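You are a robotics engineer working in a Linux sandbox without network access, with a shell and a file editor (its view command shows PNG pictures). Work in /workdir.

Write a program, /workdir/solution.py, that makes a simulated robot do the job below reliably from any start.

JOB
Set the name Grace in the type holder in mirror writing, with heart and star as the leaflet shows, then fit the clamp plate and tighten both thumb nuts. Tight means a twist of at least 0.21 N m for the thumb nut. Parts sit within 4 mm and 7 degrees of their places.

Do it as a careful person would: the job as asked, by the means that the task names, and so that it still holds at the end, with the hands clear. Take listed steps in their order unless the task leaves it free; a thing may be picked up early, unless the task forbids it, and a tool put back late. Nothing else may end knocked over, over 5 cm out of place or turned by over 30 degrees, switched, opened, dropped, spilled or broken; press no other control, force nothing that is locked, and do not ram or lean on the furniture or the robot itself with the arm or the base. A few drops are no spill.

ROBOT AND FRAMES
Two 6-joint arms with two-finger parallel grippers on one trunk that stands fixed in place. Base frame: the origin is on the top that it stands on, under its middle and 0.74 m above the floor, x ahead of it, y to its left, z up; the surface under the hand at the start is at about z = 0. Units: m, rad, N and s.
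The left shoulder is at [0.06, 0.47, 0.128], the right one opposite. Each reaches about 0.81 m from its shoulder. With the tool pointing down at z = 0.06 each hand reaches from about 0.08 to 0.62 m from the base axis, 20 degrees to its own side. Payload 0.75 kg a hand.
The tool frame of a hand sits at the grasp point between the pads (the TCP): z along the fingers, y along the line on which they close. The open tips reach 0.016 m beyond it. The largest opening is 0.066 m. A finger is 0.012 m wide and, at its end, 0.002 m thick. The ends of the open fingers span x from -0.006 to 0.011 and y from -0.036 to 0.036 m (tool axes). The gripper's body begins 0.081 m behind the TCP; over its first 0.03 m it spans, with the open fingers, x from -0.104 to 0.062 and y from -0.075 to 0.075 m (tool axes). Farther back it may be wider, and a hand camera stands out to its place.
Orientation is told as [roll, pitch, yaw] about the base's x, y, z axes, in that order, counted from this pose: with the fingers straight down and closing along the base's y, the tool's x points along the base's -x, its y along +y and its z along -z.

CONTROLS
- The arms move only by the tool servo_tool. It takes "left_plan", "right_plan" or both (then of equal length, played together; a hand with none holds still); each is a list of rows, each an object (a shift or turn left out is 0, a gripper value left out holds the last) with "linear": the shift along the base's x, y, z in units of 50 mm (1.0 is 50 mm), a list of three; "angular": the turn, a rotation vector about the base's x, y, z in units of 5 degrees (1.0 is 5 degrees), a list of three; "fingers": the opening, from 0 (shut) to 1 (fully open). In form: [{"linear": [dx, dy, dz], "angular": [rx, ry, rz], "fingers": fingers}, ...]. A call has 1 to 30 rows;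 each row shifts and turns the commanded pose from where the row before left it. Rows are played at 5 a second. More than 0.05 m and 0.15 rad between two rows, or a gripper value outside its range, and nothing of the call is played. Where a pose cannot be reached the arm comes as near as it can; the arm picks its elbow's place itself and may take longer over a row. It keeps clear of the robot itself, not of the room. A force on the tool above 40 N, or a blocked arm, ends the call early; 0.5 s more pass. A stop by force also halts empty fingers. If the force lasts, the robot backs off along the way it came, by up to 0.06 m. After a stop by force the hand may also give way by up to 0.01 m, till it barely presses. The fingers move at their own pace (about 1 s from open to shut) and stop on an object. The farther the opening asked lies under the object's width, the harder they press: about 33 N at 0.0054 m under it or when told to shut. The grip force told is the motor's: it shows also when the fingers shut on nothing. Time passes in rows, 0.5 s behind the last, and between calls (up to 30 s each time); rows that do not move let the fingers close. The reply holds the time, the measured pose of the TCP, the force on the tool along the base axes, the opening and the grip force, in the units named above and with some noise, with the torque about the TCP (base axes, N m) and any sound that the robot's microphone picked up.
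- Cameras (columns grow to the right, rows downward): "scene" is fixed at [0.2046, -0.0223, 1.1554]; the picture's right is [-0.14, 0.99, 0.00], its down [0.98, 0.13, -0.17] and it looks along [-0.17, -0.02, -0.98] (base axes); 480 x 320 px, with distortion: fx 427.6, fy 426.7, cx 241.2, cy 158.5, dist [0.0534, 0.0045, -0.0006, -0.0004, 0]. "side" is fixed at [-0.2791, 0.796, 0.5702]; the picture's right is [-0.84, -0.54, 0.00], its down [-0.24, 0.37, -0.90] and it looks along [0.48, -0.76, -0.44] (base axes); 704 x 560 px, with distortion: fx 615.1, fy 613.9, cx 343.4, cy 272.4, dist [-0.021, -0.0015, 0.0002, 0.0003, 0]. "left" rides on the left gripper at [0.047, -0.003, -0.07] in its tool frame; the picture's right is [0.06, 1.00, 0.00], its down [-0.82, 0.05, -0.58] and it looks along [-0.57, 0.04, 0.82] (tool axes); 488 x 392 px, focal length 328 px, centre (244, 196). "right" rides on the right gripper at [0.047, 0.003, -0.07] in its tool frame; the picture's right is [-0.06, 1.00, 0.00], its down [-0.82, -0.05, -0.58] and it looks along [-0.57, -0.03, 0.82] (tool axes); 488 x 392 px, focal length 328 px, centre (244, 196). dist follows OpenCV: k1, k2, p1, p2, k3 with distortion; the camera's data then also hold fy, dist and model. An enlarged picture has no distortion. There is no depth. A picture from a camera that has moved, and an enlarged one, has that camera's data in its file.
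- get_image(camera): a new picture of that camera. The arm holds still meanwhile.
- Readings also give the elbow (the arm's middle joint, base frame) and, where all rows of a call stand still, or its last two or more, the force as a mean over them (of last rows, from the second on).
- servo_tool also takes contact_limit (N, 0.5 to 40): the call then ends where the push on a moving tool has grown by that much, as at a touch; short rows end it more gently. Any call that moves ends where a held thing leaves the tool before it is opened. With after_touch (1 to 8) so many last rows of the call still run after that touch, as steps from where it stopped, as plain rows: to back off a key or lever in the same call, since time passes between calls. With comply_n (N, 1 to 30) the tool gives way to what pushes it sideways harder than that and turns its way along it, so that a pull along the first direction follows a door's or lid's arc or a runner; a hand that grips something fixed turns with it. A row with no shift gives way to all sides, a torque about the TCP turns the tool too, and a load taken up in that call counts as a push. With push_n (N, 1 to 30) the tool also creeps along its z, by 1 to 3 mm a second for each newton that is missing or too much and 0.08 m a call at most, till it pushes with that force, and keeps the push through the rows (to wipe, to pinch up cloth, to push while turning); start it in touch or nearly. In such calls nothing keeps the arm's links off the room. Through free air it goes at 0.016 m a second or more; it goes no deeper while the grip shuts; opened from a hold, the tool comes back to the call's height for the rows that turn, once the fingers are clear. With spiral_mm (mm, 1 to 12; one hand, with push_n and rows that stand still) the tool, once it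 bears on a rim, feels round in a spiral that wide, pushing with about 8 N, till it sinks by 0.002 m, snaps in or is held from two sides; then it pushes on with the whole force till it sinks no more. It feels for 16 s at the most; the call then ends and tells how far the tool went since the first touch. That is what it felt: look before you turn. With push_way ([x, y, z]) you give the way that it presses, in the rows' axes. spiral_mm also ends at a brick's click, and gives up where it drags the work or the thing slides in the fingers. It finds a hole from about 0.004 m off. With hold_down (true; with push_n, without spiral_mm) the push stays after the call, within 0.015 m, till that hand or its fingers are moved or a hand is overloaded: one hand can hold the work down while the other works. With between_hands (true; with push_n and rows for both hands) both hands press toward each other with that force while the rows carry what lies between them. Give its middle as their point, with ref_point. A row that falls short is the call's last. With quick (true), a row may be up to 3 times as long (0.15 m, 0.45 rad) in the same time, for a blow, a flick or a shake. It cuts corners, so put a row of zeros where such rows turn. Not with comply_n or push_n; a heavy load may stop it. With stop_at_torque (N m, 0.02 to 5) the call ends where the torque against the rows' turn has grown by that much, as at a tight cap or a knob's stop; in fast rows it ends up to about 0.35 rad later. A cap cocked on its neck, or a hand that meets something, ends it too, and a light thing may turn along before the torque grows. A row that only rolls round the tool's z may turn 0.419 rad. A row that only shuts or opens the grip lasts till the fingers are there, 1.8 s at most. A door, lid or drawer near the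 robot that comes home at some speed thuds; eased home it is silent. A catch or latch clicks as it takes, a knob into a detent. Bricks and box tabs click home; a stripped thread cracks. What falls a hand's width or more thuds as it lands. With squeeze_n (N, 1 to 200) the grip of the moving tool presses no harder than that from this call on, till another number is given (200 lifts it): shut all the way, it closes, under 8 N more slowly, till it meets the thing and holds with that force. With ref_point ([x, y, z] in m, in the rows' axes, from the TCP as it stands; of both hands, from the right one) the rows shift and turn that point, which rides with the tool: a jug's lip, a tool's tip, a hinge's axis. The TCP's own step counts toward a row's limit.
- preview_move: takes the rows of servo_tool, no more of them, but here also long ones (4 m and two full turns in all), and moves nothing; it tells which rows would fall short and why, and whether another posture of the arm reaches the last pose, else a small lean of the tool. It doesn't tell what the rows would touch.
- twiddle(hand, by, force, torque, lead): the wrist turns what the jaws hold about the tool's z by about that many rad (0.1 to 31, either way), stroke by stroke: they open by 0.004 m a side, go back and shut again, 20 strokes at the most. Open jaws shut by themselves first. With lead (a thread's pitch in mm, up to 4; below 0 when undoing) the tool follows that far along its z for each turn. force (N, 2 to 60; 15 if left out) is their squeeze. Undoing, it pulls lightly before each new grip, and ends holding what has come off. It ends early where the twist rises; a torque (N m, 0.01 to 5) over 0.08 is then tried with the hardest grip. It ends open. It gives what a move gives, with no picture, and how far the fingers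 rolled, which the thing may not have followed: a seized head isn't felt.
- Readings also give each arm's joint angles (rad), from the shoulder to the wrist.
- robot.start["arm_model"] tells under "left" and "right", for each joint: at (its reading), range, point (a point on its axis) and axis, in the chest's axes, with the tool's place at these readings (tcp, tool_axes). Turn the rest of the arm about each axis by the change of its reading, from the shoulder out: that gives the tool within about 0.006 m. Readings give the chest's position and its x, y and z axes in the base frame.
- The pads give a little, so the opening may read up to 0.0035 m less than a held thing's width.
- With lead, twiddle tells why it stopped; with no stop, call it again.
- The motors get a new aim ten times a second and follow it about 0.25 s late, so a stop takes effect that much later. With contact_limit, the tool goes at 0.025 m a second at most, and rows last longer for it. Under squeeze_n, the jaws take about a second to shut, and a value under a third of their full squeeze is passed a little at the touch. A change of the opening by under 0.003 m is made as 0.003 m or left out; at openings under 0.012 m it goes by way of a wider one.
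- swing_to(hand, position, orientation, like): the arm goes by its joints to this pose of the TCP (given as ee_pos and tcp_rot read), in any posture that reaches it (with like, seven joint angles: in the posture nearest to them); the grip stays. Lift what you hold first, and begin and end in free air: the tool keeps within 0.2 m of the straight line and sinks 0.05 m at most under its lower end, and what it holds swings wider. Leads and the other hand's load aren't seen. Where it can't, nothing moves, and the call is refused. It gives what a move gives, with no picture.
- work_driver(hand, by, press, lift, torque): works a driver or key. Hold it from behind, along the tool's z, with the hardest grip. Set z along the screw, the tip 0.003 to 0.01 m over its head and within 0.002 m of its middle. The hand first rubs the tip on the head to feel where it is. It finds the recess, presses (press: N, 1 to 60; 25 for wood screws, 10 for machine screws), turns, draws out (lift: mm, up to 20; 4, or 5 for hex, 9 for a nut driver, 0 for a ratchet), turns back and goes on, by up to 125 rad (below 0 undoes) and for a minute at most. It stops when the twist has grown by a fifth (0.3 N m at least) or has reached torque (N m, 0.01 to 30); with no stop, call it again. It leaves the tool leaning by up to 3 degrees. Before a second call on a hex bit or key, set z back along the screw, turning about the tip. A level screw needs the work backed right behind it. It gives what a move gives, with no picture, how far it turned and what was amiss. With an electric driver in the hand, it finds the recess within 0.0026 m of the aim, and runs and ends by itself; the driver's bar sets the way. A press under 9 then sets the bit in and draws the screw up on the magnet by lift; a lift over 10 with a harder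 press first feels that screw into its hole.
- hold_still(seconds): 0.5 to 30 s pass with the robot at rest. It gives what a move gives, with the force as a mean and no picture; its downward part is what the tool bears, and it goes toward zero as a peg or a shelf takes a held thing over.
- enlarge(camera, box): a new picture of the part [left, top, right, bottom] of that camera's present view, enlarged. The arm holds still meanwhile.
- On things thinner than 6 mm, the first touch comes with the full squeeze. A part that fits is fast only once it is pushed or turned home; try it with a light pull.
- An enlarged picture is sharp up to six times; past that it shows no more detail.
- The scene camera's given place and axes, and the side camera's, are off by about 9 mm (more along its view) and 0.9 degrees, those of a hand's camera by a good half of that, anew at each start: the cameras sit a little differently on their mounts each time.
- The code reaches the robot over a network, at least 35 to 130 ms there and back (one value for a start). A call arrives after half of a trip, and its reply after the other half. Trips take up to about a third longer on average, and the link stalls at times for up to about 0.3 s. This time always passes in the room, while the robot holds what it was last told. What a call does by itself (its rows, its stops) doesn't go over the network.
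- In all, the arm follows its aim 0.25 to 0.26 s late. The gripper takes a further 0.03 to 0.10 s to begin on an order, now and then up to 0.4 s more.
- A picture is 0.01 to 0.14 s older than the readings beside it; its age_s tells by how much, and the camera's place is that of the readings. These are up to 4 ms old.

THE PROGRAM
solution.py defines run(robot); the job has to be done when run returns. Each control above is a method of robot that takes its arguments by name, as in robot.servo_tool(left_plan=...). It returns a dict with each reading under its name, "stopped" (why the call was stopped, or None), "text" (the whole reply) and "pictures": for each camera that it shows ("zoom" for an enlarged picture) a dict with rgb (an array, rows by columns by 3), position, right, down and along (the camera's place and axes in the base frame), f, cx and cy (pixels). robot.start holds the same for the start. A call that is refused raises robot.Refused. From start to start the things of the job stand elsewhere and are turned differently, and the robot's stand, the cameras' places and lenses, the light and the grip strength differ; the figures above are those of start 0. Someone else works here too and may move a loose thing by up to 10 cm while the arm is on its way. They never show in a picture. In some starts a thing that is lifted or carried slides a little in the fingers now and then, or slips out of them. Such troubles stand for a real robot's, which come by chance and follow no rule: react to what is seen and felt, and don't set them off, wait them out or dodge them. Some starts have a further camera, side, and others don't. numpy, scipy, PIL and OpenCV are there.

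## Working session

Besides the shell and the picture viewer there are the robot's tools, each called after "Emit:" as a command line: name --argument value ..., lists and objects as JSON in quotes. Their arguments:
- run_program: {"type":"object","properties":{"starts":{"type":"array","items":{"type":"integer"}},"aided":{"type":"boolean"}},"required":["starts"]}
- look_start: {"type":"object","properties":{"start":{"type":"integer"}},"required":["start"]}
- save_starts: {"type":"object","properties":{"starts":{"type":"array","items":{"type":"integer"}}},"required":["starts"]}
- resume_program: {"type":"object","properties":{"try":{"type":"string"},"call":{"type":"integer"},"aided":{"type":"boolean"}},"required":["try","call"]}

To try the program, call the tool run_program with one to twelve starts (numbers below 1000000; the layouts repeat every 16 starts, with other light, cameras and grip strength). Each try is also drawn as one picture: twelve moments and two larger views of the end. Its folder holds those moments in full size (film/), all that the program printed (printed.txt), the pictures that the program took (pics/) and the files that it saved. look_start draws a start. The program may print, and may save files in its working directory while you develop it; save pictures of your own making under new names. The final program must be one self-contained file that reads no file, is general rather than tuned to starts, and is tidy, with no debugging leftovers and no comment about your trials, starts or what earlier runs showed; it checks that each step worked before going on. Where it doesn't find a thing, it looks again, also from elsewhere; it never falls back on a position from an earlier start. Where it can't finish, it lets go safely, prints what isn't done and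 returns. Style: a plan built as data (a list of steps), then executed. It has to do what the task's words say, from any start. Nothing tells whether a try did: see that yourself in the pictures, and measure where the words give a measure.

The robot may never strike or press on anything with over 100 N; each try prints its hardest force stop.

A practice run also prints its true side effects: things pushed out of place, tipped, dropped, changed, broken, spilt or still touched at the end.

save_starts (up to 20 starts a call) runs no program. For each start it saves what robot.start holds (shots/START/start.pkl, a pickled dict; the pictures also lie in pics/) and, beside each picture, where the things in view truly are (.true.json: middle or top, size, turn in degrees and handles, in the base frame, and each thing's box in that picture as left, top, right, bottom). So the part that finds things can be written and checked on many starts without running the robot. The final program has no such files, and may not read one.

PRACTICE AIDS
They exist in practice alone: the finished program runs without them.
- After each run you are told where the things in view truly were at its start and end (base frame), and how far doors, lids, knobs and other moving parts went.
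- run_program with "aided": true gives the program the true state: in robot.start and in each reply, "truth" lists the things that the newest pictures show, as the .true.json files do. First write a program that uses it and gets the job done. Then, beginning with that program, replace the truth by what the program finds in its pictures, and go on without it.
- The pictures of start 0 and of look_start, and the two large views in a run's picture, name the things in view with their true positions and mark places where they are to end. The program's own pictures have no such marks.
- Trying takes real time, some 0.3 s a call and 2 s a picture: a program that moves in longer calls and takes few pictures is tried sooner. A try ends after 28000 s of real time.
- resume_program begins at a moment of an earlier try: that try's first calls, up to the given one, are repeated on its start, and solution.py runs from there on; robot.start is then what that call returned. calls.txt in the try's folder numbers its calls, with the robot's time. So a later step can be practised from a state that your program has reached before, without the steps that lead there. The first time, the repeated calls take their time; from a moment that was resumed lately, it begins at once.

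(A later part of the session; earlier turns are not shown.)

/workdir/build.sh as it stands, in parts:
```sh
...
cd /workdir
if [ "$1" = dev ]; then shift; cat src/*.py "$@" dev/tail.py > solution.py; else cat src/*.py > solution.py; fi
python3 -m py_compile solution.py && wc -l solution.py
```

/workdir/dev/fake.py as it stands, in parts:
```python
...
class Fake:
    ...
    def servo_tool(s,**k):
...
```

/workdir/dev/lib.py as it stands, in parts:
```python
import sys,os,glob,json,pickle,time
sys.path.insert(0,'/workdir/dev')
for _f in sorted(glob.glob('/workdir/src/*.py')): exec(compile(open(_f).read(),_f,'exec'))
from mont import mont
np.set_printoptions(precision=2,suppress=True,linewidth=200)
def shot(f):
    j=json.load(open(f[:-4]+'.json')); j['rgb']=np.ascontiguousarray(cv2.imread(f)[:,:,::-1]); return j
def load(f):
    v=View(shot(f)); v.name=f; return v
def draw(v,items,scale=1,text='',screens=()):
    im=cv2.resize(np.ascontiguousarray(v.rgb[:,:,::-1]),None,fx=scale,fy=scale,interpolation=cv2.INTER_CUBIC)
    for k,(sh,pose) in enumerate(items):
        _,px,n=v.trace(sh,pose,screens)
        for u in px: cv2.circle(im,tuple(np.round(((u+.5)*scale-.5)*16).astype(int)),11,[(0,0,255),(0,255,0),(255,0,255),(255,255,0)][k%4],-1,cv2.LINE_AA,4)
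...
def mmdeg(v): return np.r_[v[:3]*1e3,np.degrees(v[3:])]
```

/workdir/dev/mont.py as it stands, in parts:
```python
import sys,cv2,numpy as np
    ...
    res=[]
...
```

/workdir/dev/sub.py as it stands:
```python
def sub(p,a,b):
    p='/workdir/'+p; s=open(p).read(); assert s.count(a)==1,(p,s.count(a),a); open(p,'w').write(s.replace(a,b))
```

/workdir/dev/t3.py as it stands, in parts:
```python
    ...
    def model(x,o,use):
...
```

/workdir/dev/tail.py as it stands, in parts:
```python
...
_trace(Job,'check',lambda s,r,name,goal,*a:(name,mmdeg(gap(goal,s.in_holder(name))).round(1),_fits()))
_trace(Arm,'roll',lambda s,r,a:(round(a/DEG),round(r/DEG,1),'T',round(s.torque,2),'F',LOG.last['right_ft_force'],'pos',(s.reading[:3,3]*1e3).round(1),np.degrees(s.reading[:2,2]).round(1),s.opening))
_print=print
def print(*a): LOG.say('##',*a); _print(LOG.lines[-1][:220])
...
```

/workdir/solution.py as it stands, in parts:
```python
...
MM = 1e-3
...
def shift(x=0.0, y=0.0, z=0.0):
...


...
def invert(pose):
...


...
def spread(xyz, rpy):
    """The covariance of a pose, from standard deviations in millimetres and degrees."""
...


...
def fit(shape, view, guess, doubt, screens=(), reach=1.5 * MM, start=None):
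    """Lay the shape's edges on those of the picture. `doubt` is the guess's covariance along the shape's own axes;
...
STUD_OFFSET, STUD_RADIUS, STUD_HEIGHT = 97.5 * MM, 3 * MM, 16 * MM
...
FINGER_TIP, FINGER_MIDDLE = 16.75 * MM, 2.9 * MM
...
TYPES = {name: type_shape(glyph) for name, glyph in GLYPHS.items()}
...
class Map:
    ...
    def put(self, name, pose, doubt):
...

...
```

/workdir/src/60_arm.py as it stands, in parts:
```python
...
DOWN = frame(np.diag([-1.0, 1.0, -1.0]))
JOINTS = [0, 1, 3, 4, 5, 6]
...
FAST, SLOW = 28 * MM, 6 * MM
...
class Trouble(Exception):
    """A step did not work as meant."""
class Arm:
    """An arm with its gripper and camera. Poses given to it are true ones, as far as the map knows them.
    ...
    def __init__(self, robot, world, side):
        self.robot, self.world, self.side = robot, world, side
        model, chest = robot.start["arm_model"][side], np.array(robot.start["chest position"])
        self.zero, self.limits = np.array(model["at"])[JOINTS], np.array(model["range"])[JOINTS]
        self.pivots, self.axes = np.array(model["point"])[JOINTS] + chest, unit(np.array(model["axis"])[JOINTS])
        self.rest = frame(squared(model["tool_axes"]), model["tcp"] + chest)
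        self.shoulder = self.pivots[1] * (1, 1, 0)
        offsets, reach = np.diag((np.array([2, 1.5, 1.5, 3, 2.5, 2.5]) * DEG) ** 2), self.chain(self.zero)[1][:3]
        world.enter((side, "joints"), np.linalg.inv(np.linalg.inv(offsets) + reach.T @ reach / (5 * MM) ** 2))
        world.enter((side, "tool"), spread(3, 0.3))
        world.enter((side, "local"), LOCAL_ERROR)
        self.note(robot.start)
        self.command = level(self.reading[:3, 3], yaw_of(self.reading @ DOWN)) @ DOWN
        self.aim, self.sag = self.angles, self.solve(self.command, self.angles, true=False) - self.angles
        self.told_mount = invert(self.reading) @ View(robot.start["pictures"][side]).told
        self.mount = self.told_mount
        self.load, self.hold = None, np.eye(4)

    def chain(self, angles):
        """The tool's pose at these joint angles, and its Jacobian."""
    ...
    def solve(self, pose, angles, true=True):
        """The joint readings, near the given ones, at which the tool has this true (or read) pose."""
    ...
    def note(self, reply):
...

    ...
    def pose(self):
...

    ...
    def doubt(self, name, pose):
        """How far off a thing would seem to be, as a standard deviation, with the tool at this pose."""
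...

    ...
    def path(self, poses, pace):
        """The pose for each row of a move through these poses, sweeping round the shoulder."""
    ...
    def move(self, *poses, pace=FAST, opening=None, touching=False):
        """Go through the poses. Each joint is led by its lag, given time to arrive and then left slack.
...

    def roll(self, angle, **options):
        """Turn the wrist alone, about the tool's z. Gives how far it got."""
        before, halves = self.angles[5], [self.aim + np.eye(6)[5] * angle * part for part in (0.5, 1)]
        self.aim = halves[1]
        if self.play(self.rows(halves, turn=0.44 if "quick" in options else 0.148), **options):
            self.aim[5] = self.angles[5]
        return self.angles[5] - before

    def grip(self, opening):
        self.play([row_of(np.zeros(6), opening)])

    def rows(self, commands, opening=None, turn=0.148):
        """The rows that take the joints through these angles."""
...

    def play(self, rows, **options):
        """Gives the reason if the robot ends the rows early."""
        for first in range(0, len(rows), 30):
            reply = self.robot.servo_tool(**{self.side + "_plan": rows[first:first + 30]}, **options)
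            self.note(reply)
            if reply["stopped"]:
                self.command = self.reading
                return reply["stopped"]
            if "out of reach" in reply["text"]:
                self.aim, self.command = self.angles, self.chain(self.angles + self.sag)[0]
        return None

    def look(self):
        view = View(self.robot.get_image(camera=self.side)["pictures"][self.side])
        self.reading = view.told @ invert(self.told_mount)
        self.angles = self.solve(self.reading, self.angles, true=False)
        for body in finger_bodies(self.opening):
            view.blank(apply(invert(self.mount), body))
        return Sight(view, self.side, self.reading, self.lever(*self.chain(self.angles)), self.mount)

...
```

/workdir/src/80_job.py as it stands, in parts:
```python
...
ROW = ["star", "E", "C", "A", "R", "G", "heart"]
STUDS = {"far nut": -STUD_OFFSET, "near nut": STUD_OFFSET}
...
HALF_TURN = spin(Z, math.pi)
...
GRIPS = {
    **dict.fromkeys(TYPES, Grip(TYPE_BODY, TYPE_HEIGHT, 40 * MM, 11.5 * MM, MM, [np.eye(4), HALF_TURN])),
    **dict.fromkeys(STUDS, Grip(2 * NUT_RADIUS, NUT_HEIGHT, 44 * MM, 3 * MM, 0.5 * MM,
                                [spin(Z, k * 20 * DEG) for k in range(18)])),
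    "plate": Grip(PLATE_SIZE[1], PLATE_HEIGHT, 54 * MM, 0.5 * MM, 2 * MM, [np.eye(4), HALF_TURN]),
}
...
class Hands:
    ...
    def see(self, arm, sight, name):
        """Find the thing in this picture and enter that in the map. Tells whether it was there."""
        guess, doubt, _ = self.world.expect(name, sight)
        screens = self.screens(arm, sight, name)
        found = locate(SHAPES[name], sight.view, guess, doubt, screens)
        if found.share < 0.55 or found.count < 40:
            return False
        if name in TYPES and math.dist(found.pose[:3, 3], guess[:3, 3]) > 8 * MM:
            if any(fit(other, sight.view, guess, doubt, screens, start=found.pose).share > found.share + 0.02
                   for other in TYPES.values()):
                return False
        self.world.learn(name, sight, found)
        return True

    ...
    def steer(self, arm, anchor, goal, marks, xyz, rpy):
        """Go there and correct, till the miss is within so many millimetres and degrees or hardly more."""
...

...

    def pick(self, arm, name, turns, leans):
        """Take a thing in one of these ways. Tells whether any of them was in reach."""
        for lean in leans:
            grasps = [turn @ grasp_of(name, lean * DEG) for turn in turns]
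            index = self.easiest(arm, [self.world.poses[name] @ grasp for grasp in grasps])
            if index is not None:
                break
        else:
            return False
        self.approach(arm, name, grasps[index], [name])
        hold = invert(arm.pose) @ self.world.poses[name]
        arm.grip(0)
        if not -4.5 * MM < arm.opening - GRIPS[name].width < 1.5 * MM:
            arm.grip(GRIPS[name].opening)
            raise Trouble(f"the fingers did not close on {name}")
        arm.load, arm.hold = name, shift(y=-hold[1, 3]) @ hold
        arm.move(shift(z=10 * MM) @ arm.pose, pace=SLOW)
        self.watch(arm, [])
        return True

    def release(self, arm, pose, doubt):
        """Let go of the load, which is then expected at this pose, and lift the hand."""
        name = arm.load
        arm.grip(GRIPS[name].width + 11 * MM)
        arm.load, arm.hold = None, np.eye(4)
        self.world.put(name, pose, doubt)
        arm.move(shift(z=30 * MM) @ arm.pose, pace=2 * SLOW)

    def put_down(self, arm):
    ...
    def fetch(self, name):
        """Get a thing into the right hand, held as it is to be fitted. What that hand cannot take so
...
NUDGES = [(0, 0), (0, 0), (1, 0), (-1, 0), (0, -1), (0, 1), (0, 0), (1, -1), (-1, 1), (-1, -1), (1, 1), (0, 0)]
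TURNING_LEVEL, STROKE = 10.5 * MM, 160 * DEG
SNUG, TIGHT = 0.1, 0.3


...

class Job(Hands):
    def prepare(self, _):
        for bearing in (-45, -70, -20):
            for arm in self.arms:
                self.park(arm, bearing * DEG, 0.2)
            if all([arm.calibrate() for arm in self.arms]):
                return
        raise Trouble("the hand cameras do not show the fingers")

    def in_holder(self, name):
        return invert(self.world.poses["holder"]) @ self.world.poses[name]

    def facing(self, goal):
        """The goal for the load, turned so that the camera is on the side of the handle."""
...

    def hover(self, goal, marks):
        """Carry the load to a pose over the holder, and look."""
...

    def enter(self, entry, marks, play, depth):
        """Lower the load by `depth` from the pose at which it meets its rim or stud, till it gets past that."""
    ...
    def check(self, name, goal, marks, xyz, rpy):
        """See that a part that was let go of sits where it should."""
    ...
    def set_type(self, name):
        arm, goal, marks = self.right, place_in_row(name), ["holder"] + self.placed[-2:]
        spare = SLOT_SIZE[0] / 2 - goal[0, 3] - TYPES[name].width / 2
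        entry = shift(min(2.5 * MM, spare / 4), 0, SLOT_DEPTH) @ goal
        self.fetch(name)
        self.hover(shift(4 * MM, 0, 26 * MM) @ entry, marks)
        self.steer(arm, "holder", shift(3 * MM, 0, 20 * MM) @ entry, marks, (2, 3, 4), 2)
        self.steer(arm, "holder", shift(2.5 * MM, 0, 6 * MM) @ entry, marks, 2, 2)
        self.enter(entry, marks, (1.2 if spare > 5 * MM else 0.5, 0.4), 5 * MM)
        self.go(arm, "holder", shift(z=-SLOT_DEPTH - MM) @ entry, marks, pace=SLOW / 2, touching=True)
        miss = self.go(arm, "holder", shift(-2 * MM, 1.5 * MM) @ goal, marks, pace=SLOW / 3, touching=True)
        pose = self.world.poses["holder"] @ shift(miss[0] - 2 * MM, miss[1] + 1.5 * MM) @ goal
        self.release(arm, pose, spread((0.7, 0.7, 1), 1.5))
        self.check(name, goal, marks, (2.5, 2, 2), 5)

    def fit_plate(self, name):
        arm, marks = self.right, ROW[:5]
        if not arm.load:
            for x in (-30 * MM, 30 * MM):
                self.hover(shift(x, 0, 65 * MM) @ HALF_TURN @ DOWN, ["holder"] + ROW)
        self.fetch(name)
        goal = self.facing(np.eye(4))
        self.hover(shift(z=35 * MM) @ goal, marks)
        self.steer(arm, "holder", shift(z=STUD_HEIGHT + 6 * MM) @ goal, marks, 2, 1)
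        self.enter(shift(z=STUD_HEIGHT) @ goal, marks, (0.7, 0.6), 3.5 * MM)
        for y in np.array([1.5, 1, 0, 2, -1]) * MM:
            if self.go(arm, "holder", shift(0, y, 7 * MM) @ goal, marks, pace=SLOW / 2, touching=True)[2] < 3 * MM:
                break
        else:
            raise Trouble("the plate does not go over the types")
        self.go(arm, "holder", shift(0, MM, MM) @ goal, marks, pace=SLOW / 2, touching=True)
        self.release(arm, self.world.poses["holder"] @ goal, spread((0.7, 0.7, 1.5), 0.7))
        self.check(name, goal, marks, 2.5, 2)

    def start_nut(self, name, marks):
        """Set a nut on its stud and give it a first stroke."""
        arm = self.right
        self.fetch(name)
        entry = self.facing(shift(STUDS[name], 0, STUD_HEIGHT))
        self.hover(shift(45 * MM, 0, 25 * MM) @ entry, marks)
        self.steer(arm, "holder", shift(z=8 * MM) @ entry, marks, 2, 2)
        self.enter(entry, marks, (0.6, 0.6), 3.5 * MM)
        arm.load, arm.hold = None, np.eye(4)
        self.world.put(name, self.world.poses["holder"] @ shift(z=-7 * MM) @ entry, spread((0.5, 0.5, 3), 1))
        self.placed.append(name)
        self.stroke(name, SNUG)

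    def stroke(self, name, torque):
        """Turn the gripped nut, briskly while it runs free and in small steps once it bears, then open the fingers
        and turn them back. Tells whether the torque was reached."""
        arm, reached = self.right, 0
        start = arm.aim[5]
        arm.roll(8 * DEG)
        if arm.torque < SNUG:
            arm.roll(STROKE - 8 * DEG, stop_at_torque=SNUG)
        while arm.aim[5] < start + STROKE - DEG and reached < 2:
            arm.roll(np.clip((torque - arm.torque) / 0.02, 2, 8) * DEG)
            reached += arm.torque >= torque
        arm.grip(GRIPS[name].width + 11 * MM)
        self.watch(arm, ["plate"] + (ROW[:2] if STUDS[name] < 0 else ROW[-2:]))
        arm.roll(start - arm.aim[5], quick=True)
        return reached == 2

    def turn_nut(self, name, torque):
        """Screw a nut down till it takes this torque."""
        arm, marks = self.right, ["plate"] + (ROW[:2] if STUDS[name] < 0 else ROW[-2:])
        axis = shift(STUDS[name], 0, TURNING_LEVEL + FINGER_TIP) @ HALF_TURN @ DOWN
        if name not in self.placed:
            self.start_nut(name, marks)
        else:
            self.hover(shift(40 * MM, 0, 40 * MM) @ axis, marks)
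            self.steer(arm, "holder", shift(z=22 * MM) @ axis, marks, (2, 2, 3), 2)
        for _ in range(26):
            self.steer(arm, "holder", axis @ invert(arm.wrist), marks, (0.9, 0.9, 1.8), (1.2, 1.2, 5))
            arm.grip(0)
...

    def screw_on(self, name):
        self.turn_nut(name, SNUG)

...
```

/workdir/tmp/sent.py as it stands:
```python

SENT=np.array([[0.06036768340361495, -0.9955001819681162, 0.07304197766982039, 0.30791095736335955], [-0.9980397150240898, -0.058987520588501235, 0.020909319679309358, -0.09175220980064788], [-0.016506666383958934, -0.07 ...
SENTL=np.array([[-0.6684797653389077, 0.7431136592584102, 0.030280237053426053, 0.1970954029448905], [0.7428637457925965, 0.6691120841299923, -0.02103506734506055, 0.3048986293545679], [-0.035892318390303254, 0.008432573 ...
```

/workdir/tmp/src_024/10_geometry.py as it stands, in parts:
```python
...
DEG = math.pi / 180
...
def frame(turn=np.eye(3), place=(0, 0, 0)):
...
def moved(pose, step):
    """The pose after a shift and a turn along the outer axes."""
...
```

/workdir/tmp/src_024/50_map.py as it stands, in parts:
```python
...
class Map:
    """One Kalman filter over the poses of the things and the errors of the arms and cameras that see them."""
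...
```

View /workdir/runs/025_start2/film.png

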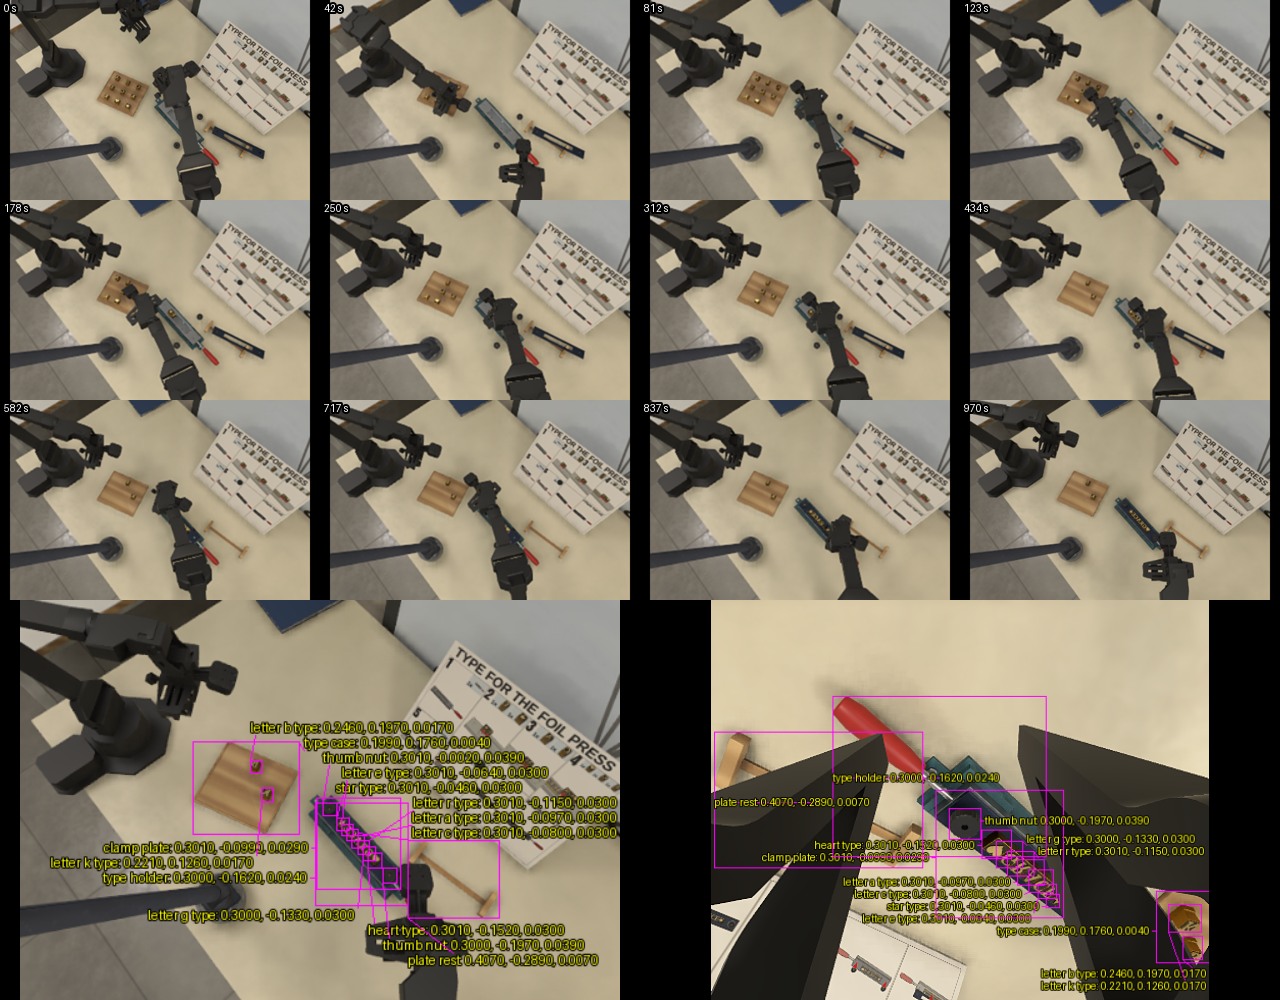

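```bash
cd /workdir; cut -c1-200 runs/025_start2/trace.txt | tail -n +150 | grep -v " go r" | tail -60; python3 - <<'E'
import pickle
L,N=pickle.load(open('/workdir/runs/025_start2/log.pkl','rb'))
for i in (191,192,193,194,195,196): print(i,L[i][0],{k:(v if k!='right_plan' else len(v)) for k,v in L[i][1].items()},L[i][2].get('text'))
E
```

```text
281 t828   roll -160 -161.5 T 0.01 F [-1.6, -2.9, -1.0] pos [ 301.8 -199.3   50.8] [ 2.1 -2.5] 0.0394
281 t828   stroke near nut False tool [ 1.37  0.35 -0.35 -0.19  0.13  0.02] sag [ 13.  -6.  26. -32. -49.  48.]
285 t832   roll 8 7.3 T 0.01 F [-0.7, -1.0, 0.1] pos [ 302.5 -199.3   49.4] [ 1.8 -2.6] 0.0268
286 t836   roll 152 154.9 T 0.03 F [-2.1, -3.2, -0.5] pos [ 302.7 -200.3   49.7] [ 3.9 -3.5] 0.0268
289 t839   roll -160 -161.7 T 0.02 F [-1.5, -2.4, -0.2] pos [ 301.6 -198.2   52.2] [ 2.1 -2.3] 0.0388
289 t839   stroke near nut False tool [ 1.37  0.35 -0.38 -0.19  0.13  0.02] sag [ 11.  -5.  24. -29. -49.  46.]
293 t843   roll 8 7.3 T 0.08 F [0.4, -0.2, -0.9] pos [ 302.6 -199.    49.6] [ 1.9 -2.6] 0.0268
294 t847   roll 152 155.1 T 0.03 F [-2.2, -3.6, -0.2] pos [ 303.1 -200.2   49.5] [ 4.  -3.7] 0.0268
297 t850   roll -160 -162.0 T 0.03 F [-2.0, -3.0, -0.6] pos [ 302.6 -198.6   52.4] [ 2.2 -2.4] 0.0388
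297 t850   stroke near nut False tool [ 1.36  0.34 -0.44 -0.18  0.13  0.02] sag [ 11.  -4.  23. -29. -49.  45.]
301 t854   roll 8 7.9 T 0.05 F [0.0, 0.4, -0.6] pos [ 302.9 -198.6   49.3] [ 1.7 -2.4] 0.0264
302 t858   roll 152 155.1 T 0.02 F [-2.3, -2.8, -0.8] pos [ 303.3 -200.3   49.6] [ 4.1 -3.8] 0.0264
305 t861   roll -160 -162.0 T -0.01 F [-1.5, -2.2, -0.2] pos [ 301.9 -199.2   50.5] [ 2.1 -2.5] 0.0394
305 t861   stroke near nut False tool [ 1.34  0.33 -0.6  -0.2   0.14  0.02] sag [ 12.  -4.  23. -31. -48.  47.]
309 t864   roll 8 7.4 T 0.04 F [-0.2, -0.3, -0.4] pos [ 303.  -198.8   49.4] [ 1.7 -2.6] 0.0268
310 t869   roll 152 154.9 T 0.06 F [-0.9, -3.6, 0.2] pos [ 303.4 -200.5   49.5] [ 4.  -3.5] 0.0268
313 t872   roll -160 -161.6 T -0.01 F [-2.7, -2.4, 0.0] pos [ 302.4 -198.1   52. ] [ 2.3 -2.4] 0.0388
313 t872   stroke near nut False tool [ 1.33  0.33 -0.67 -0.2   0.15  0.02] sag [ 13.  -4.  23. -32. -49.  46.]
317 t875   roll 8 7.5 T 0.05 F [-1.9, -1.8, 0.4] pos [ 302.7 -198.6   49.2] [ 1.9 -2.7] 0.0268
318 t880   roll 152 154.1 T 0.04 F [-3.5, -4.0, -0.1] pos [ 303.  -200.4   49. ] [ 3.8 -3.4] 0.027
321 t883   roll -160 -161.7 T -0.02 F [-1.1, -2.8, -0.7] pos [ 302.7 -198.    51.4] [ 2.4 -2.3] 0.039
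321 t883   stroke near nut False tool [ 1.31  0.33 -0.67 -0.2   0.16  0.02] sag [ 11.  -4.  23. -29. -50.  43.]
331 t890   roll 8 7.6 T 0.03 F [0.8, -0.3, -0.6] pos [ 302.8 -198.7   49.9] [ 1.7 -2.6] 0.0262
332 t895   roll 152 154.9 T 0.05 F [-0.4, -2.1, -0.3] pos [ 302.8 -199.8   49.6] [ 4.1 -3.6] 0.0264
335 t898   roll -160 -161.2 T -0.02 F [-2.5, -3.6, -1.2] pos [ 301.  -199.2   51.1] [ 2.3 -2.7] 0.0392
335 t898   stroke near nut False tool [ 1.31  0.33 -0.8  -0.2   0.15  0.02] sag [ 12.  -2.  29. -31. -51.  46.]
341 t903   roll 8 7.4 T 0.05 F [1.0, 2.7, 4.0] pos [ 303.1 -197.7   49.6] [ 1.9 -2.5] 0.0268
342 t907   roll 152 154.8 T 0.02 F [-1.0, -1.7, -0.4] pos [ 303.2 -200.8   49.5] [ 4.  -3.4] 0.0268
345 t911   roll -160 -162.1 T -0.01 F [-2.9, -1.9, 0.4] pos [ 301.9 -198.6   52.5] [ 2.3 -2.4] 0.0388
345 t911   stroke near nut False tool [ 1.29  0.32 -0.83 -0.19  0.16  0.02] sag [ 12.  -5.  28. -30. -52.  44.]
351 t915   roll 8 7.6 T 0.06 F [1.0, 1.5, 1.9] pos [ 303.3 -197.9   49.5] [ 2.  -2.7] 0.0268
352 t919   ! servo_tool stopped in row 14 (right hand): the torque grew by the amount asked; the commanded pose is now the measured one []
352 t919   roll 152 100.6 T -0.14 F [-2.1, -1.4, 0.5] pos [ 304.4 -199.7   49.5] [ 3.7 -2.7] 0.0268
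353 t920   roll 8 8.7 T 0.17 F [-1.4, -5.3, 9.2] pos [ 305.  -200.3   48. ] [ 4.1 -2.5] 0.027
354 t921   roll 2 1.7 T 0.23 F [-0.5, -4.2, 9.0] pos [ 305.2 -200.5   47.9] [ 4.1 -2.4] 0.0268
357 t924   roll -118 -118.8 T 0.06 F [-3.2, -3.8, -0.7] pos [ 302.1 -199.6   46.6] [ 2.3 -2.2] 0.0388
357 t924   stroke near nut True tool [ 1.29  0.33 -0.72 -0.19  0.17  0.02] sag [  9.  -6.  28. -26. -52.  39.]
358 t925 STEP tighten the far nut
370 t938   roll 8 6.1 T 0.39 F [2.1, 2.7, 0.4] pos [303.1  -2.2  46.5] [ 3.  -1.9] 0.0266
371 t939   roll 2 2.3 T 0.34 F [2.5, 2.7, 0.8] pos [303.2  -2.3  46.5] [ 3.  -1.9] 0.0268
372 t940   roll 2 2.3 T 0.32 F [0.0, -1.1, 0.4] pos [303.2  -2.5  46.5] [ 3.1 -1.9] 0.0268
375 t942   roll -12 -11.7 T 0.0 F [1.0, 3.3, 0.6] pos [302.7  -2.3  46.6] [ 2.9 -1.9] 0.0388
375 t942   stroke far nut True tool [ 1.29  0.33 -0.68 -0.19  0.16  0.02] sag [  8. -28.  22. -18. -22.  22.]
376 t944 STEP tighten the near nut
390 t958   roll 8 6.7 T 0.19 F [1.7, 1.4, 0.7] pos [ 302.9 -198.3   48.7] [ 1.9 -2.5] 0.0264
391 t959   roll 6 5.1 T 0.3 F [-0.1, 0.2, -0.6] pos [ 303.1 -198.6   48.8] [ 1.8 -2.5] 0.0264
392 t960   roll 2 2.2 T 0.33 F [0.0, 1.0, 0.1] pos [ 303.1 -198.7   48.8] [ 1.8 -2.5] 0.0262
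393 t961   roll 2 1.7 T 0.33 F [0.5, 0.7, 1.1] pos [ 303.1 -198.8   48.8] [ 1.8 -2.5] 0.0264
396 t963   roll -18 -17.3 T 0.01 F [-1.4, -0.8, -1.0] pos [ 302.3 -198.8   48.9] [ 1.5 -2.3] 0.0392
396 t963   stroke near nut True tool [ 1.29  0.33 -0.59 -0.19  0.16  0.02] sag [  7. -16.  18. -18. -29.  27.]
397 t965 STEP clear the hands
399 t970 ## Done.
191 servo_tool {'right_plan': 2} time: 720.2
left_ee_pos: [0.1952, 0.3102, 0.1194]
left_tcp_rot: [-0.002, -0.016, -0.838]
left_ft_force: [-1.0, -1.0, -1.3]
left_ft_torque: [0.02, 0.01, 0.0]
left_gripper_width: 0.0322
left_gripper_force: 0.1
left_joint angles: [0.867, -0.442, 0.0, 2.374, 0.002, 1.197, 0.028]
left_elbow: [0.012, 0.527, 0.4249]
right_ee_pos: [0.3021, -0.0049, 0.0475]
right_tcp_rot: [-0.05, 0.031, 1.498]
right_ft_force: [0.2, -0.6, 0.7]
right_ft_torque: [-0.02, -0.05, 0.03]
right_gripper_width: 0.0266
right_gripper_force: 23.1
right_joint angles: [1.114, 0.684, 0.0, 1.141, -0.061, 1.325, -0.37]
right_elbow: [0.1639, -0.2579, 0.323]
right joints allow a turn about the tool's z of: [3.316, -2.618]
chest position: [-0.0002, 0.0, 0.1282]
chest axes: [[1.0, 0.0, 0.0], [0.0, 1.0, 0.0], [0.0, 0.0, 1.0]]
192 servo_tool {'right_plan': 18, 'stop_at_torque': 0.1} time: 723.0
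left_ee_pos: [0.1953, 0.3102, 0.1194]
left_tcp_rot: [-0.002, -0.016, -0.838]
left_ft_force: [0.5, -0.7, 0.1]
left_ft_torque: [0.0, 0.01, 0.04]
left_gripper_width: 0.0322
left_gripper_force: 0.1
left_joint angles: [0.867, -0.442, 0.0, 2.374, 0.002, 1.197, 0.028]
left_elbow: [0.012, 0.527, 0.4249]
right_ee_pos: [0.3011, -0.0042, 0.0473]
right_tcp_rot: [-0.038, -0.051, 0.148]
right_ft_force: [2.2, 2.0, 4.0]
right_ft_torque: [-0.13, 0.05, -0.21]
right_gripper_width: 0.0264
right_gripper_force: 23.2
right_joint angles: [1.117, 0.681, 0.0, 1.15, -0.066, 1.314, 0.986]
right_elbow: [0.1631, -0.2589, 0.3241]
right joints allow a turn about the tool's z of: [2.094, -4.014]
chest position: [-0.0002, 0.0, 0.1282]
chest axes: [[1.0, 0.0, 0.0], [0.0, 1.0, 0.0], [0.0, 0.0, 1.0]]
stopped in row 11 (right hand): the torque grew by the amount asked; the commanded pose is now the measured one
193 servo_tool {'right_plan': 2} time: 723.9
left_ee_pos: [0.1952, 0.3102, 0.1194]
left_tcp_rot: [-0.002, -0.016, -0.838]
left_ft_force: [-0.3, -0.4, -0.2]
left_ft_torque: [-0.03, -0.01, -0.01]
left_gripper_width: 0.0322
left_gripper_force: 0.1
left_joint angles: [0.867, -0.442, 0.0, 2.374, 0.002, 1.197, 0.028]
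left_elbow: [0.012, 0.527, 0.4249]
right_ee_pos: [0.3024, -0.0037, 0.0472]
right_tcp_rot: [-0.033, -0.063, 0.036]
right_ft_force: [-4.2, -8.3, 0.0]
right_ft_torque: [-0.11, 0.13, 0.34]
right_gripper_width: 0.0264
right_gripper_force: 23.0
right_joint angles: [1.119, 0.682, 0.0, 1.147, -0.073, 1.314, 1.101]
right_elbow: [0.1629, -0.2581, 0.323]
right joints allow a turn about the tool's z of: [1.92, -4.189]
chest position: [-0.0002, 0.0, 0.1282]
chest axes: [[1.0, 0.0, 0.0], [0.0, 1.0, 0.0], [0.0, 0.0, 1.0]]
194 servo_tool {'right_plan': 2} time: 724.9
left_ee_pos: [0.1952, 0.3102, 0.1194]
left_tcp_rot: [-0.002, -0.016, -0.838]
left_ft_force: [-0.5, 0.2, -0.7]
left_ft_torque: [-0.01, 0.03, -0.01]
left_gripper_width: 0.0322
left_gripper_force: 0.0
left_joint angles: [0.867, -0.442, 0.0, 2.374, 0.002, 1.197, 0.028]
left_elbow: [0.012, 0.527, 0.4249]
right_ee_pos: [0.3025, -0.0036, 0.0472]
right_tcp_rot: [-0.035, -0.068, 0.005]
right_ft_force: [-2.5, -5.9, 2.6]
right_ft_torque: [-0.25, 0.14, 0.35]
right_gripper_width: 0.0264
right_gripper_force: 22.9
right_joint angles: [1.121, 0.684, 0.0, 1.145, -0.079, 1.314, 1.134]
right_elbow: [0.1629, -0.2581, 0.323]
right joints allow a turn about the tool's z of: [1.745, -4.189]
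chest position: [-0.0002, 0.0, 0.1282]
chest axes: [[1.0, 0.0, 0.0], [0.0, 1.0, 0.0], [0.0, 0.0, 1.0]]
195 servo_tool {'right_plan': 1} time: 725.9
left_ee_pos: [0.1952, 0.3103, 0.1194]
left_tcp_rot: [-0.002, -0.016, -0.838]
left_ft_force: [0.7, 0.6, 0.1]
left_mean force: [-0.19, -0.04, -0.14]
left_ft_torque: [0.03, 0.0, 0.03]
left_gripper_width: 0.0322
left_gripper_force: 0.0
left_joint angles: [0.867, -0.442, 0.0, 2.374, 0.002, 1.197, 0.028]
left_elbow: [0.012, 0.527, 0.4249]
right_ee_pos: [0.3023, -0.0021, 0.0474]
right_tcp_rot: [-0.026, -0.068, -0.015]
right_ft_force: [-1.8, -4.4, -0.1]
right_mean force: [-2.29, -4.67, -0.12]
right_ft_torque: [-0.11, 0.01, 0.01]
right_gripper_width: 0.0394
right_gripper_force: 0.0
right_joint angles: [1.121, 0.684, 0.0, 1.145, -0.073, 1.309, 1.155]
right_elbow: [0.1629, -0.2581, 0.323]
right joints allow a turn about the tool's z of: [1.745, -4.189]
chest position: [-0.0002, 0.0, 0.1282]
chest axes: [[1.0, 0.0, 0.0], [0.0, 1.0, 0.0], [0.0, 0.0, 1.0]]
196 get_image {'camera': 'right'} taken
```

```bash
cd /workdir && cat > dev/c4.py <<'E'
from lib import *
from scipy.optimize import least_squares
L0,_=pickle.load(open('runs/024_start2/log.pkl','rb')); L,N=pickle.load(open('runs/025_start2/log.pkl','rb'))
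exec(open('tmp/sent.py').read())
rd=lambda r:frame(Rotation.from_euler("xyz",r['right_tcp_rot']).as_matrix(),r['right_ee_pos'])@DOWN
class R: pass
rb=R(); rb.start=L0[0][2]; rb.start['pictures']['right']['rgb']=np.zeros((9,9,3),np.uint8)
arm=Arm(rb,Map(),'right')
def integ(C,a,b):
    out=[]
    for i in range(a,b):
        n,k,r=L[i]
        if n=='servo_tool' and 'right_plan' in k and 'refused' not in r:
            for row in k['right_plan']: C=moved(C,np.r_[np.array(row['linear'])*.05,np.array(row['angular'])*5*DEG])
            arm.note(r); out.append((i,C,arm.angles.copy()))
    return out
o=integ(SENT,1,192); sag=np.median([arm.solve(C,q,true=False)-q for i,C,q in o[30:]],axis=0); print('sag',sag*1e3)
last=o[-1][1]
for a,b in((192,352),(352,399)):
    C0=rd(L[a][2]); arm.note(L[a][2]); q0=arm.angles.copy()
    def res(x): return np.concatenate([(arm.solve(C,q,true=False)-q-sag)/[3,12,6,3,4,8] for i,C,q in integ(moved(C0,x),a+1,b)[::3]])*1e3
    x=least_squares(res,np.zeros(6),loss='soft_l1',diff_step=None,x_scale=1e-3,max_nfev=6).x
    print(a,'rebase - reading',mmdeg(x),'in joints',(arm.solve(moved(C0,x),q0,true=False)-q0)*1e3, 'rms',res(x).std(),res(x*0).std())
E
python3 dev/c4.py; python3 - <<'E'
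import pickle,glob
for f in sorted(glob.glob('/workdir/runs/*/log.pkl')):
    L=pickle.load(open(f,'rb')); L=L[0] if isinstance(L,tuple) else L
    g=[e[2].get('right_gripper_force',0) for e in L if len(e)>2 and isinstance(e[2],dict)]
    if g and max(g)>5: print(f,max(g))
E
```

```text
sag [  0.67  -3.35  -4.13  -6.7  -22.25  10.03]
192 rebase - reading [ 1.67  3.74  5.22  1.33 -0.61  0.26] in joints [ -0.01  -9.35  -0.95   0.49 -15.54  -3.62] rms 1.4854889125005764 4.957694969911898
352 rebase - reading [ 3.56  2.79 -0.09  0.23 -0.49  0.39] in joints [ -0.41   7.59 -10.32  -5.27  -6.16  -3.86] rms 1.0978411973781872 2.7363488972392456
/workdir/runs/013_start14/log.pkl 33.6
/workdir/runs/014_start14/log.pkl 32.8
/workdir/runs/015_start14/log.pkl 33.0
/workdir/runs/016_start14/log.pkl 33.4
/workdir/runs/017_start14/log.pkl 33.3
/workdir/runs/019_start14/log.pkl 33.6
/workdir/runs/024_start2/log.pkl 23.8
/workdir/runs/025_start2/log.pkl 23.8
```

```bash
cd /workdir && python3 - <<'E'
import sys; sys.path.insert(0,'dev')
from sub import sub
A='src/60_arm.py'; J='src/80_job.py'
s=open(A).read()
a=s.index('    def roll(self'); b=s.index('    def grip(self')
s=s[:a]+'''    def roll(self, angle, **options):
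        """Turn the wrist alone, about the tool's z."""
        halves = [self.aim + np.eye(6)[5] * angle * part for part in (0.5, 1)]
        self.aim = halves[1]
        if self.play(self.rows(halves, turn=0.44 if "quick" in options else 0.148), **options):
            self.aim = np.r_[halves[1][:5], self.angles[5]]

'''+s[b:]
a=s.index('    def play(self'); b=s.index('    def look(self')
s=s[:a]+'''    def play(self, rows, **options):
        """Gives the reason if the robot ends the rows early. It then goes on from where the arm is."""
        for first in range(0, len(rows), 30):
            reply = self.robot.servo_tool(**{self.side + "_plan": rows[first:first + 30]}, **options)
            self.note(reply)
            if reply["stopped"] or "out of reach" in reply["text"]:
                self.aim, self.command = self.angles, self.chain(self.angles + self.sag / 2)[0]
            if reply["stopped"]:
                return reply["stopped"]
        return None

'''+s[b:]
s=s.replace('''        self.zero, self.limits = np.array(model["at"])[JOINTS], np.array(model["range"])[JOINTS]
''','''        self.zero = np.array(model["at"])[JOINTS]
''')
open(A,'w').write(s)

s=open(J).read()
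a=s.index('    def start_nut'); b=s.index('    def screw_on')
s=s[:a]+'''    def start_nut(self, name, marks):
        """Set a nut on its stud and give it a first stroke."""
        arm = self.right
        self.fetch(name)
        entry = self.facing(shift(STUDS[name], 0, STUD_HEIGHT))
        self.hover(shift(45 * MM, 0, 25 * MM) @ entry, marks)
        self.steer(arm, "holder", shift(z=8 * MM) @ entry, marks, 2, 2)
        self.enter(entry, marks, (0.6, 0.6), 3.5 * MM)
        arm.load, arm.hold, self.turned[name] = None, np.eye(4), 0.0
        self.world.put(name, self.world.poses["holder"] @ shift(z=-7 * MM) @ entry, spread((0.5, 0.5, 3), 1))
        self.placed.append(name)
        self.stroke(name, SNUG)

    def stroke(self, name, torque):
        """Turn the gripped nut, briskly while it runs free and in small steps once it bears, then open the fingers
        and turn them back. Tells whether the nut is down and has taken the torque."""
        arm, felt, bears = self.right, [0.0] * 8, False
        start = arm.aim[5]
        arm.roll(8 * DEG)
        if arm.torque < SNUG:
            arm.roll(STROKE - 8 * DEG, stop_at_torque=SNUG)
        while arm.aim[5] < start + STROKE - DEG and not bears:
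            arm.roll(np.clip((torque - arm.torque) / 0.02, 2, 8) * DEG)
            felt.append(arm.torque)
            bears = np.mean(felt[-3:]) >= torque or np.mean(felt[-8:]) >= 0.83 * torque
        cocked = bears and self.turned[name] < LEAST_TURN
        if cocked:
            arm.roll(start - arm.aim[5] - 40 * DEG)
        self.turned[name] += arm.aim[5] - start
        arm.grip(GRIPS[name].width + 11 * MM)
        self.see(arm, arm.look(), "plate")
        arm.roll(start - arm.aim[5], quick=True)
        return bears and not cocked

    def turn_nut(self, name, torque):
        """Screw a nut down till it takes this torque."""
        arm, marks = self.right, ["plate"] + (ROW[:2] if STUDS[name] < 0 else ROW[-2:])
        axis = shift(STUDS[name], 0, TURNING_LEVEL + FINGER_TIP) @ HALF_TURN @ DOWN
        if name not in self.placed:
            self.start_nut(name, marks)
        else:
            self.hover(shift(40 * MM, 0, 40 * MM) @ axis, marks)
            self.steer(arm, "holder", shift(z=22 * MM) @ axis, marks, (2, 2, 3), 2)
        for _ in range(24):
            self.steer(arm, "holder", axis @ invert(arm.wrist), marks, (1, 1, 1.8), (1.2, 1.2, 5))
            if not self.close_on(arm, name):
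                self.placed.remove(name)
                self.known.discard(name)
                raise Trouble(f"{name} is not on its stud")
            if self.stroke(name, torque):
                arm.move(shift(z=30 * MM) @ arm.pose, pace=2 * SLOW)
                return
        raise Trouble(f"{name} does not get tight")

'''+s[b:]
open(J,'w').write(s)
sub(J,'''        arm.grip(0)
        if not -4.5 * MM < arm.opening - GRIPS[name].width < 1.5 * MM:
            arm.grip(GRIPS[name].opening)
            raise Trouble(f"the fingers did not close on {name}")
''','''        if not self.close_on(arm, name):
            raise Trouble(f"the fingers did not close on {name}")
''')
sub(J,'''    def pick(self, arm, name, turns, leans):''','''    def close_on(self, arm, name):
        """Shut the fingers. Tells whether they stopped at the thing's width; if not, they open again."""
        arm.grip(0)
        held = -4.5 * MM < arm.opening - GRIPS[name].width < 1.5 * MM
        if not held:
            arm.grip(GRIPS[name].opening)
        return held

    def pick(self, arm, name, turns, leans):''')
sub(J,'''                arm.load, arm.hold = None, np.eye(4)
            arm.move(shift(z=np.clip''','''                arm.load, arm.hold = None, np.eye(4)
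            if not arm.load:
                arm.grip(max(arm.opening, 40 * MM))
            arm.move(shift(z=np.clip''')
sub(J,'''TURNING_LEVEL, STROKE = 10.5 * MM, 160 * DEG
SNUG, TIGHT = 0.1, 0.3
''','''
# The fingertips' height over the holder while they turn a nut, one stroke, and the least turn that brings a nut down.
TURNING_LEVEL, STROKE, LEAST_TURN = 10.5 * MM, 160 * DEG, 3 * 360 * DEG
SNUG, TIGHT = 0.1, 0.31
''')
sub(J,'''class Job(Hands):
''','''class Job(Hands):
    def __init__(self, robot):
        super().__init__(robot)
        self.turned = {}

''')
sub(J,'''        if name in TYPES and math.dist(found.pose[:3, 3], guess[:3, 3]) > 8 * MM:
            if any(fit(other, sight.view, guess, doubt, screens, start=found.pose).share > found.share + 0.02
''','''        if name in TYPES and doubt[0, 0] + doubt[1, 1] > (4 * MM) ** 2:
            if any(fit(other, sight.view, guess, doubt, screens, start=found.pose).share > found.share + 0.04
''')
sub(J,"self.check(name, goal, marks, (2.5, 2, 2), 5)","self.check(name, goal, marks, (2.5, 2, 3), 5)")
sub(J,"self.check(name, goal, marks, 2.5, 2)","self.check(name, goal, marks, (2.5, 2.5, 3.8), 2.5)")
sub('dev/tail.py',"(round(a/DEG),round(r/DEG,1),'T'","(round(a/DEG),'T'")
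E
./build.sh dev && python3 -m pyflakes solution.py 2>/dev/null | head; cp solution.py tmp/sol_a.py
```

```text
1388 solution.py
```

Emit:
run_program --starts '[48]'

```text
start 48: the program ran to its end; ended at 609 s after 527 calls; force stops 0; side effects: none; picture: runs/026_start48/film.png
truly, at the start (base frame, m): star type middle [0.094, 0.135, 0.017], turned -64.0 degrees; letter e type middle [0.092, 0.256, 0.017], turned -67.0 degrees; letter c type middle [0.187, 0.18, 0.017], turned -64.0 degrees; letter a type middle [0.139, 0.279, 0.017], turned -67.0 degrees; letter r type middle [0.046, 0.234, 0.017], turned -67.0 degrees; letter g type middle [0.117, 0.207, 0.017], turned -61.0 degrees; heart type middle [0.07, 0.184, 0.017], turned -61.0 degrees; clamp plate middle [-0.099, -0.104, 0.003], turned 4.0 degrees; thumb nut middle [0.219, 0.017, 0.008], turned -115.0 degrees; thumb nut middle [-0.035, -0.212, 0.008], turned -129.0 degrees; foil reel middle [0.45, -0.72, 0.03], turned -83.0 degrees; letter b type middle [0.163, 0.23, 0.017], turned -61.0 degrees; leaflet middle [0.361, -0.172, 0.133], turned -91.0 degrees; notebook middle [0.45, 0.52, 0.007], turned -97.0 degrees; plate rest middle [0.21, -0.27, 0.007], turned -90.0 degrees; type case middle [0.117, 0.207, 0.004], turned -64.0 degrees
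truly, at the end (base frame, m): star type middle [0.101, -0.046, 0.03], turned -90.0 degrees; letter e type middle [0.101, -0.063, 0.03], turned -90.0 degrees; letter c type middle [0.101, -0.079, 0.03], turned -90.0 degrees; letter a type middle [0.1, -0.097, 0.03], turned -90.0 degrees; letter r type middle [0.101, -0.115, 0.03], turned -90.0 degrees; letter g type middle [0.101, -0.133, 0.03], turned -90.0 degrees; heart type middle [0.101, -0.151, 0.03], turned -90.0 degrees; clamp plate middle [0.101, -0.099, 0.029], turned -90.0 degrees; thumb nut middle [0.219, 0.017, 0.008], turned -115.0 degrees; thumb nut middle [0.203, -0.048, 0.008], turned -171.0 degrees; plate rest middle [0.21, -0.27, 0.007], turned -90.0 degrees; letter b type middle [0.163, 0.23, 0.017], turned -61.0 degrees; type case middle [0.117, 0.207, 0.004], turned -64.0 degrees; leaflet middle [0.361, -0.172, 0.133], turned -91.0 degrees; letter k type middle [0.141, 0.157, 0.017], turned -64.0 degrees; type holder middle [0.1, -0.162, 0.024], turned -90.0 degrees
98 t115 ## set the type E: E is not where it was
472 t541 ## screw on the far nut: plate is not where it was
491 t559 ## screw on the far nut: plate is not where it was
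498 t569 ## screw on the far nut: plate is not where it was
509 t582 ## screw on the far nut: plate is not where it was
518 t593 ## screw on the far nut: plate is not where it was
527 t609 ## Not done: screw on the far nut; screw on the near nut; tighten the far nut; tighten the near nut
calls 528 time 608.9 cpu 33.4
```

Emit:
run_program --starts '[57]'

```text
start 57: the program ran to its end; ended at 518 s after 475 calls; force stops 3, the hardest at 46 N; side effects: none; picture: runs/027_start57/film.png
truly, at the start (base frame, m): star type middle [0.208, 0.04, 0.017], turned -54.0 degrees; letter e type middle [0.186, 0.16, 0.017], turned -57.0 degrees; letter c type middle [0.293, 0.101, 0.017], turned -54.0 degrees; letter a type middle [0.228, 0.19, 0.017], turned -57.0 degrees; letter r type middle [0.144, 0.13, 0.017], turned -57.0 degrees; letter g type middle [0.218, 0.115, 0.017], turned -51.0 degrees; heart type middle [0.176, 0.085, 0.017], turned -51.0 degrees; clamp plate middle [0.405, -0.259, 0.011], turned -97.0 degrees; thumb nut middle [0.188, -0.453, 0.008], turned -53.0 degrees; thumb nut middle [0.203, -0.348, 0.008], turned 120.0 degrees; letter k type middle [0.25, 0.071, 0.017], turned -54.0 degrees; letter b type middle [0.26, 0.146, 0.017], turned -51.0 degrees; type holder middle [0.3, -0.263, 0.024], turned -90.0 degrees; type case middle [0.218, 0.115, 0.004], turned -54.0 degrees; plate rest middle [0.383, -0.3, 0.007], turned -92.0 degrees; leaflet middle [0.619, -0.259, 0.133], turned -87.0 degrees
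truly, at the end (base frame, m): star type middle [0.301, -0.146, 0.03], turned -90.0 degrees; letter e type middle [0.301, -0.163, 0.03], turned -90.0 degrees; letter c type middle [0.301, -0.179, 0.03], turned -90.0 degrees; letter a type middle [0.301, -0.197, 0.03], turned -90.0 degrees; letter r type middle [0.301, -0.215, 0.03], turned -90.0 degrees; letter g type middle [0.301, -0.244, 0.03], turned -90.0 degrees; heart type middle [0.17, -0.064, 0.012], turned -91.0 degrees; clamp plate middle [0.405, -0.259, 0.011], turned -97.0 degrees; thumb nut middle [0.188, -0.453, 0.008], turned -53.0 degrees; thumb nut middle [0.203, -0.348, 0.008], turned 120.0 degrees; type holder middle [0.301, -0.262, 0.024], turned -90.0 degrees; letter b type middle [0.26, 0.146, 0.017], turned -51.0 degrees; plate rest middle [0.383, -0.3, 0.007], turned -92.0 degrees; type case middle [0.218, 0.115, 0.004], turned -54.0 degrees; letter k type middle [0.25, 0.071, 0.017], turned -54.0 degrees; leaflet middle [0.619, -0.259, 0.133], turned -87.0 degrees
398 t440 ## set the type heart: the right hand does not come to rest over holder
435 t469 ## set the type heart: the right hand does not come to rest over holder
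445 t480 ## set the type heart: the right arm was stopped: stopped in row 4 (right hand): the force on the tool passed its limit at 46 N (the readings are from after the stop); the commanded pose is now the measured one
455 t491 ## set the type heart: the right arm was stopped: stopped in row 4 (right hand): the force on the tool passed its limit at 40 N (the readings are from after the stop); the commanded pose is now the measured one
465 t501 ## set the type heart: the right arm was stopped: stopped in row 3 (right hand): the force on the tool passed its limit at 45 N (the readings are from after the stop); the commanded pose is now the measured one
475 t518 ## Not done: set the type heart; fit the clamp plate; screw on the far nut; screw on the near nut; tighten the far nut; tighten the near nut
calls 476 time 518.0 cpu 23.0
```

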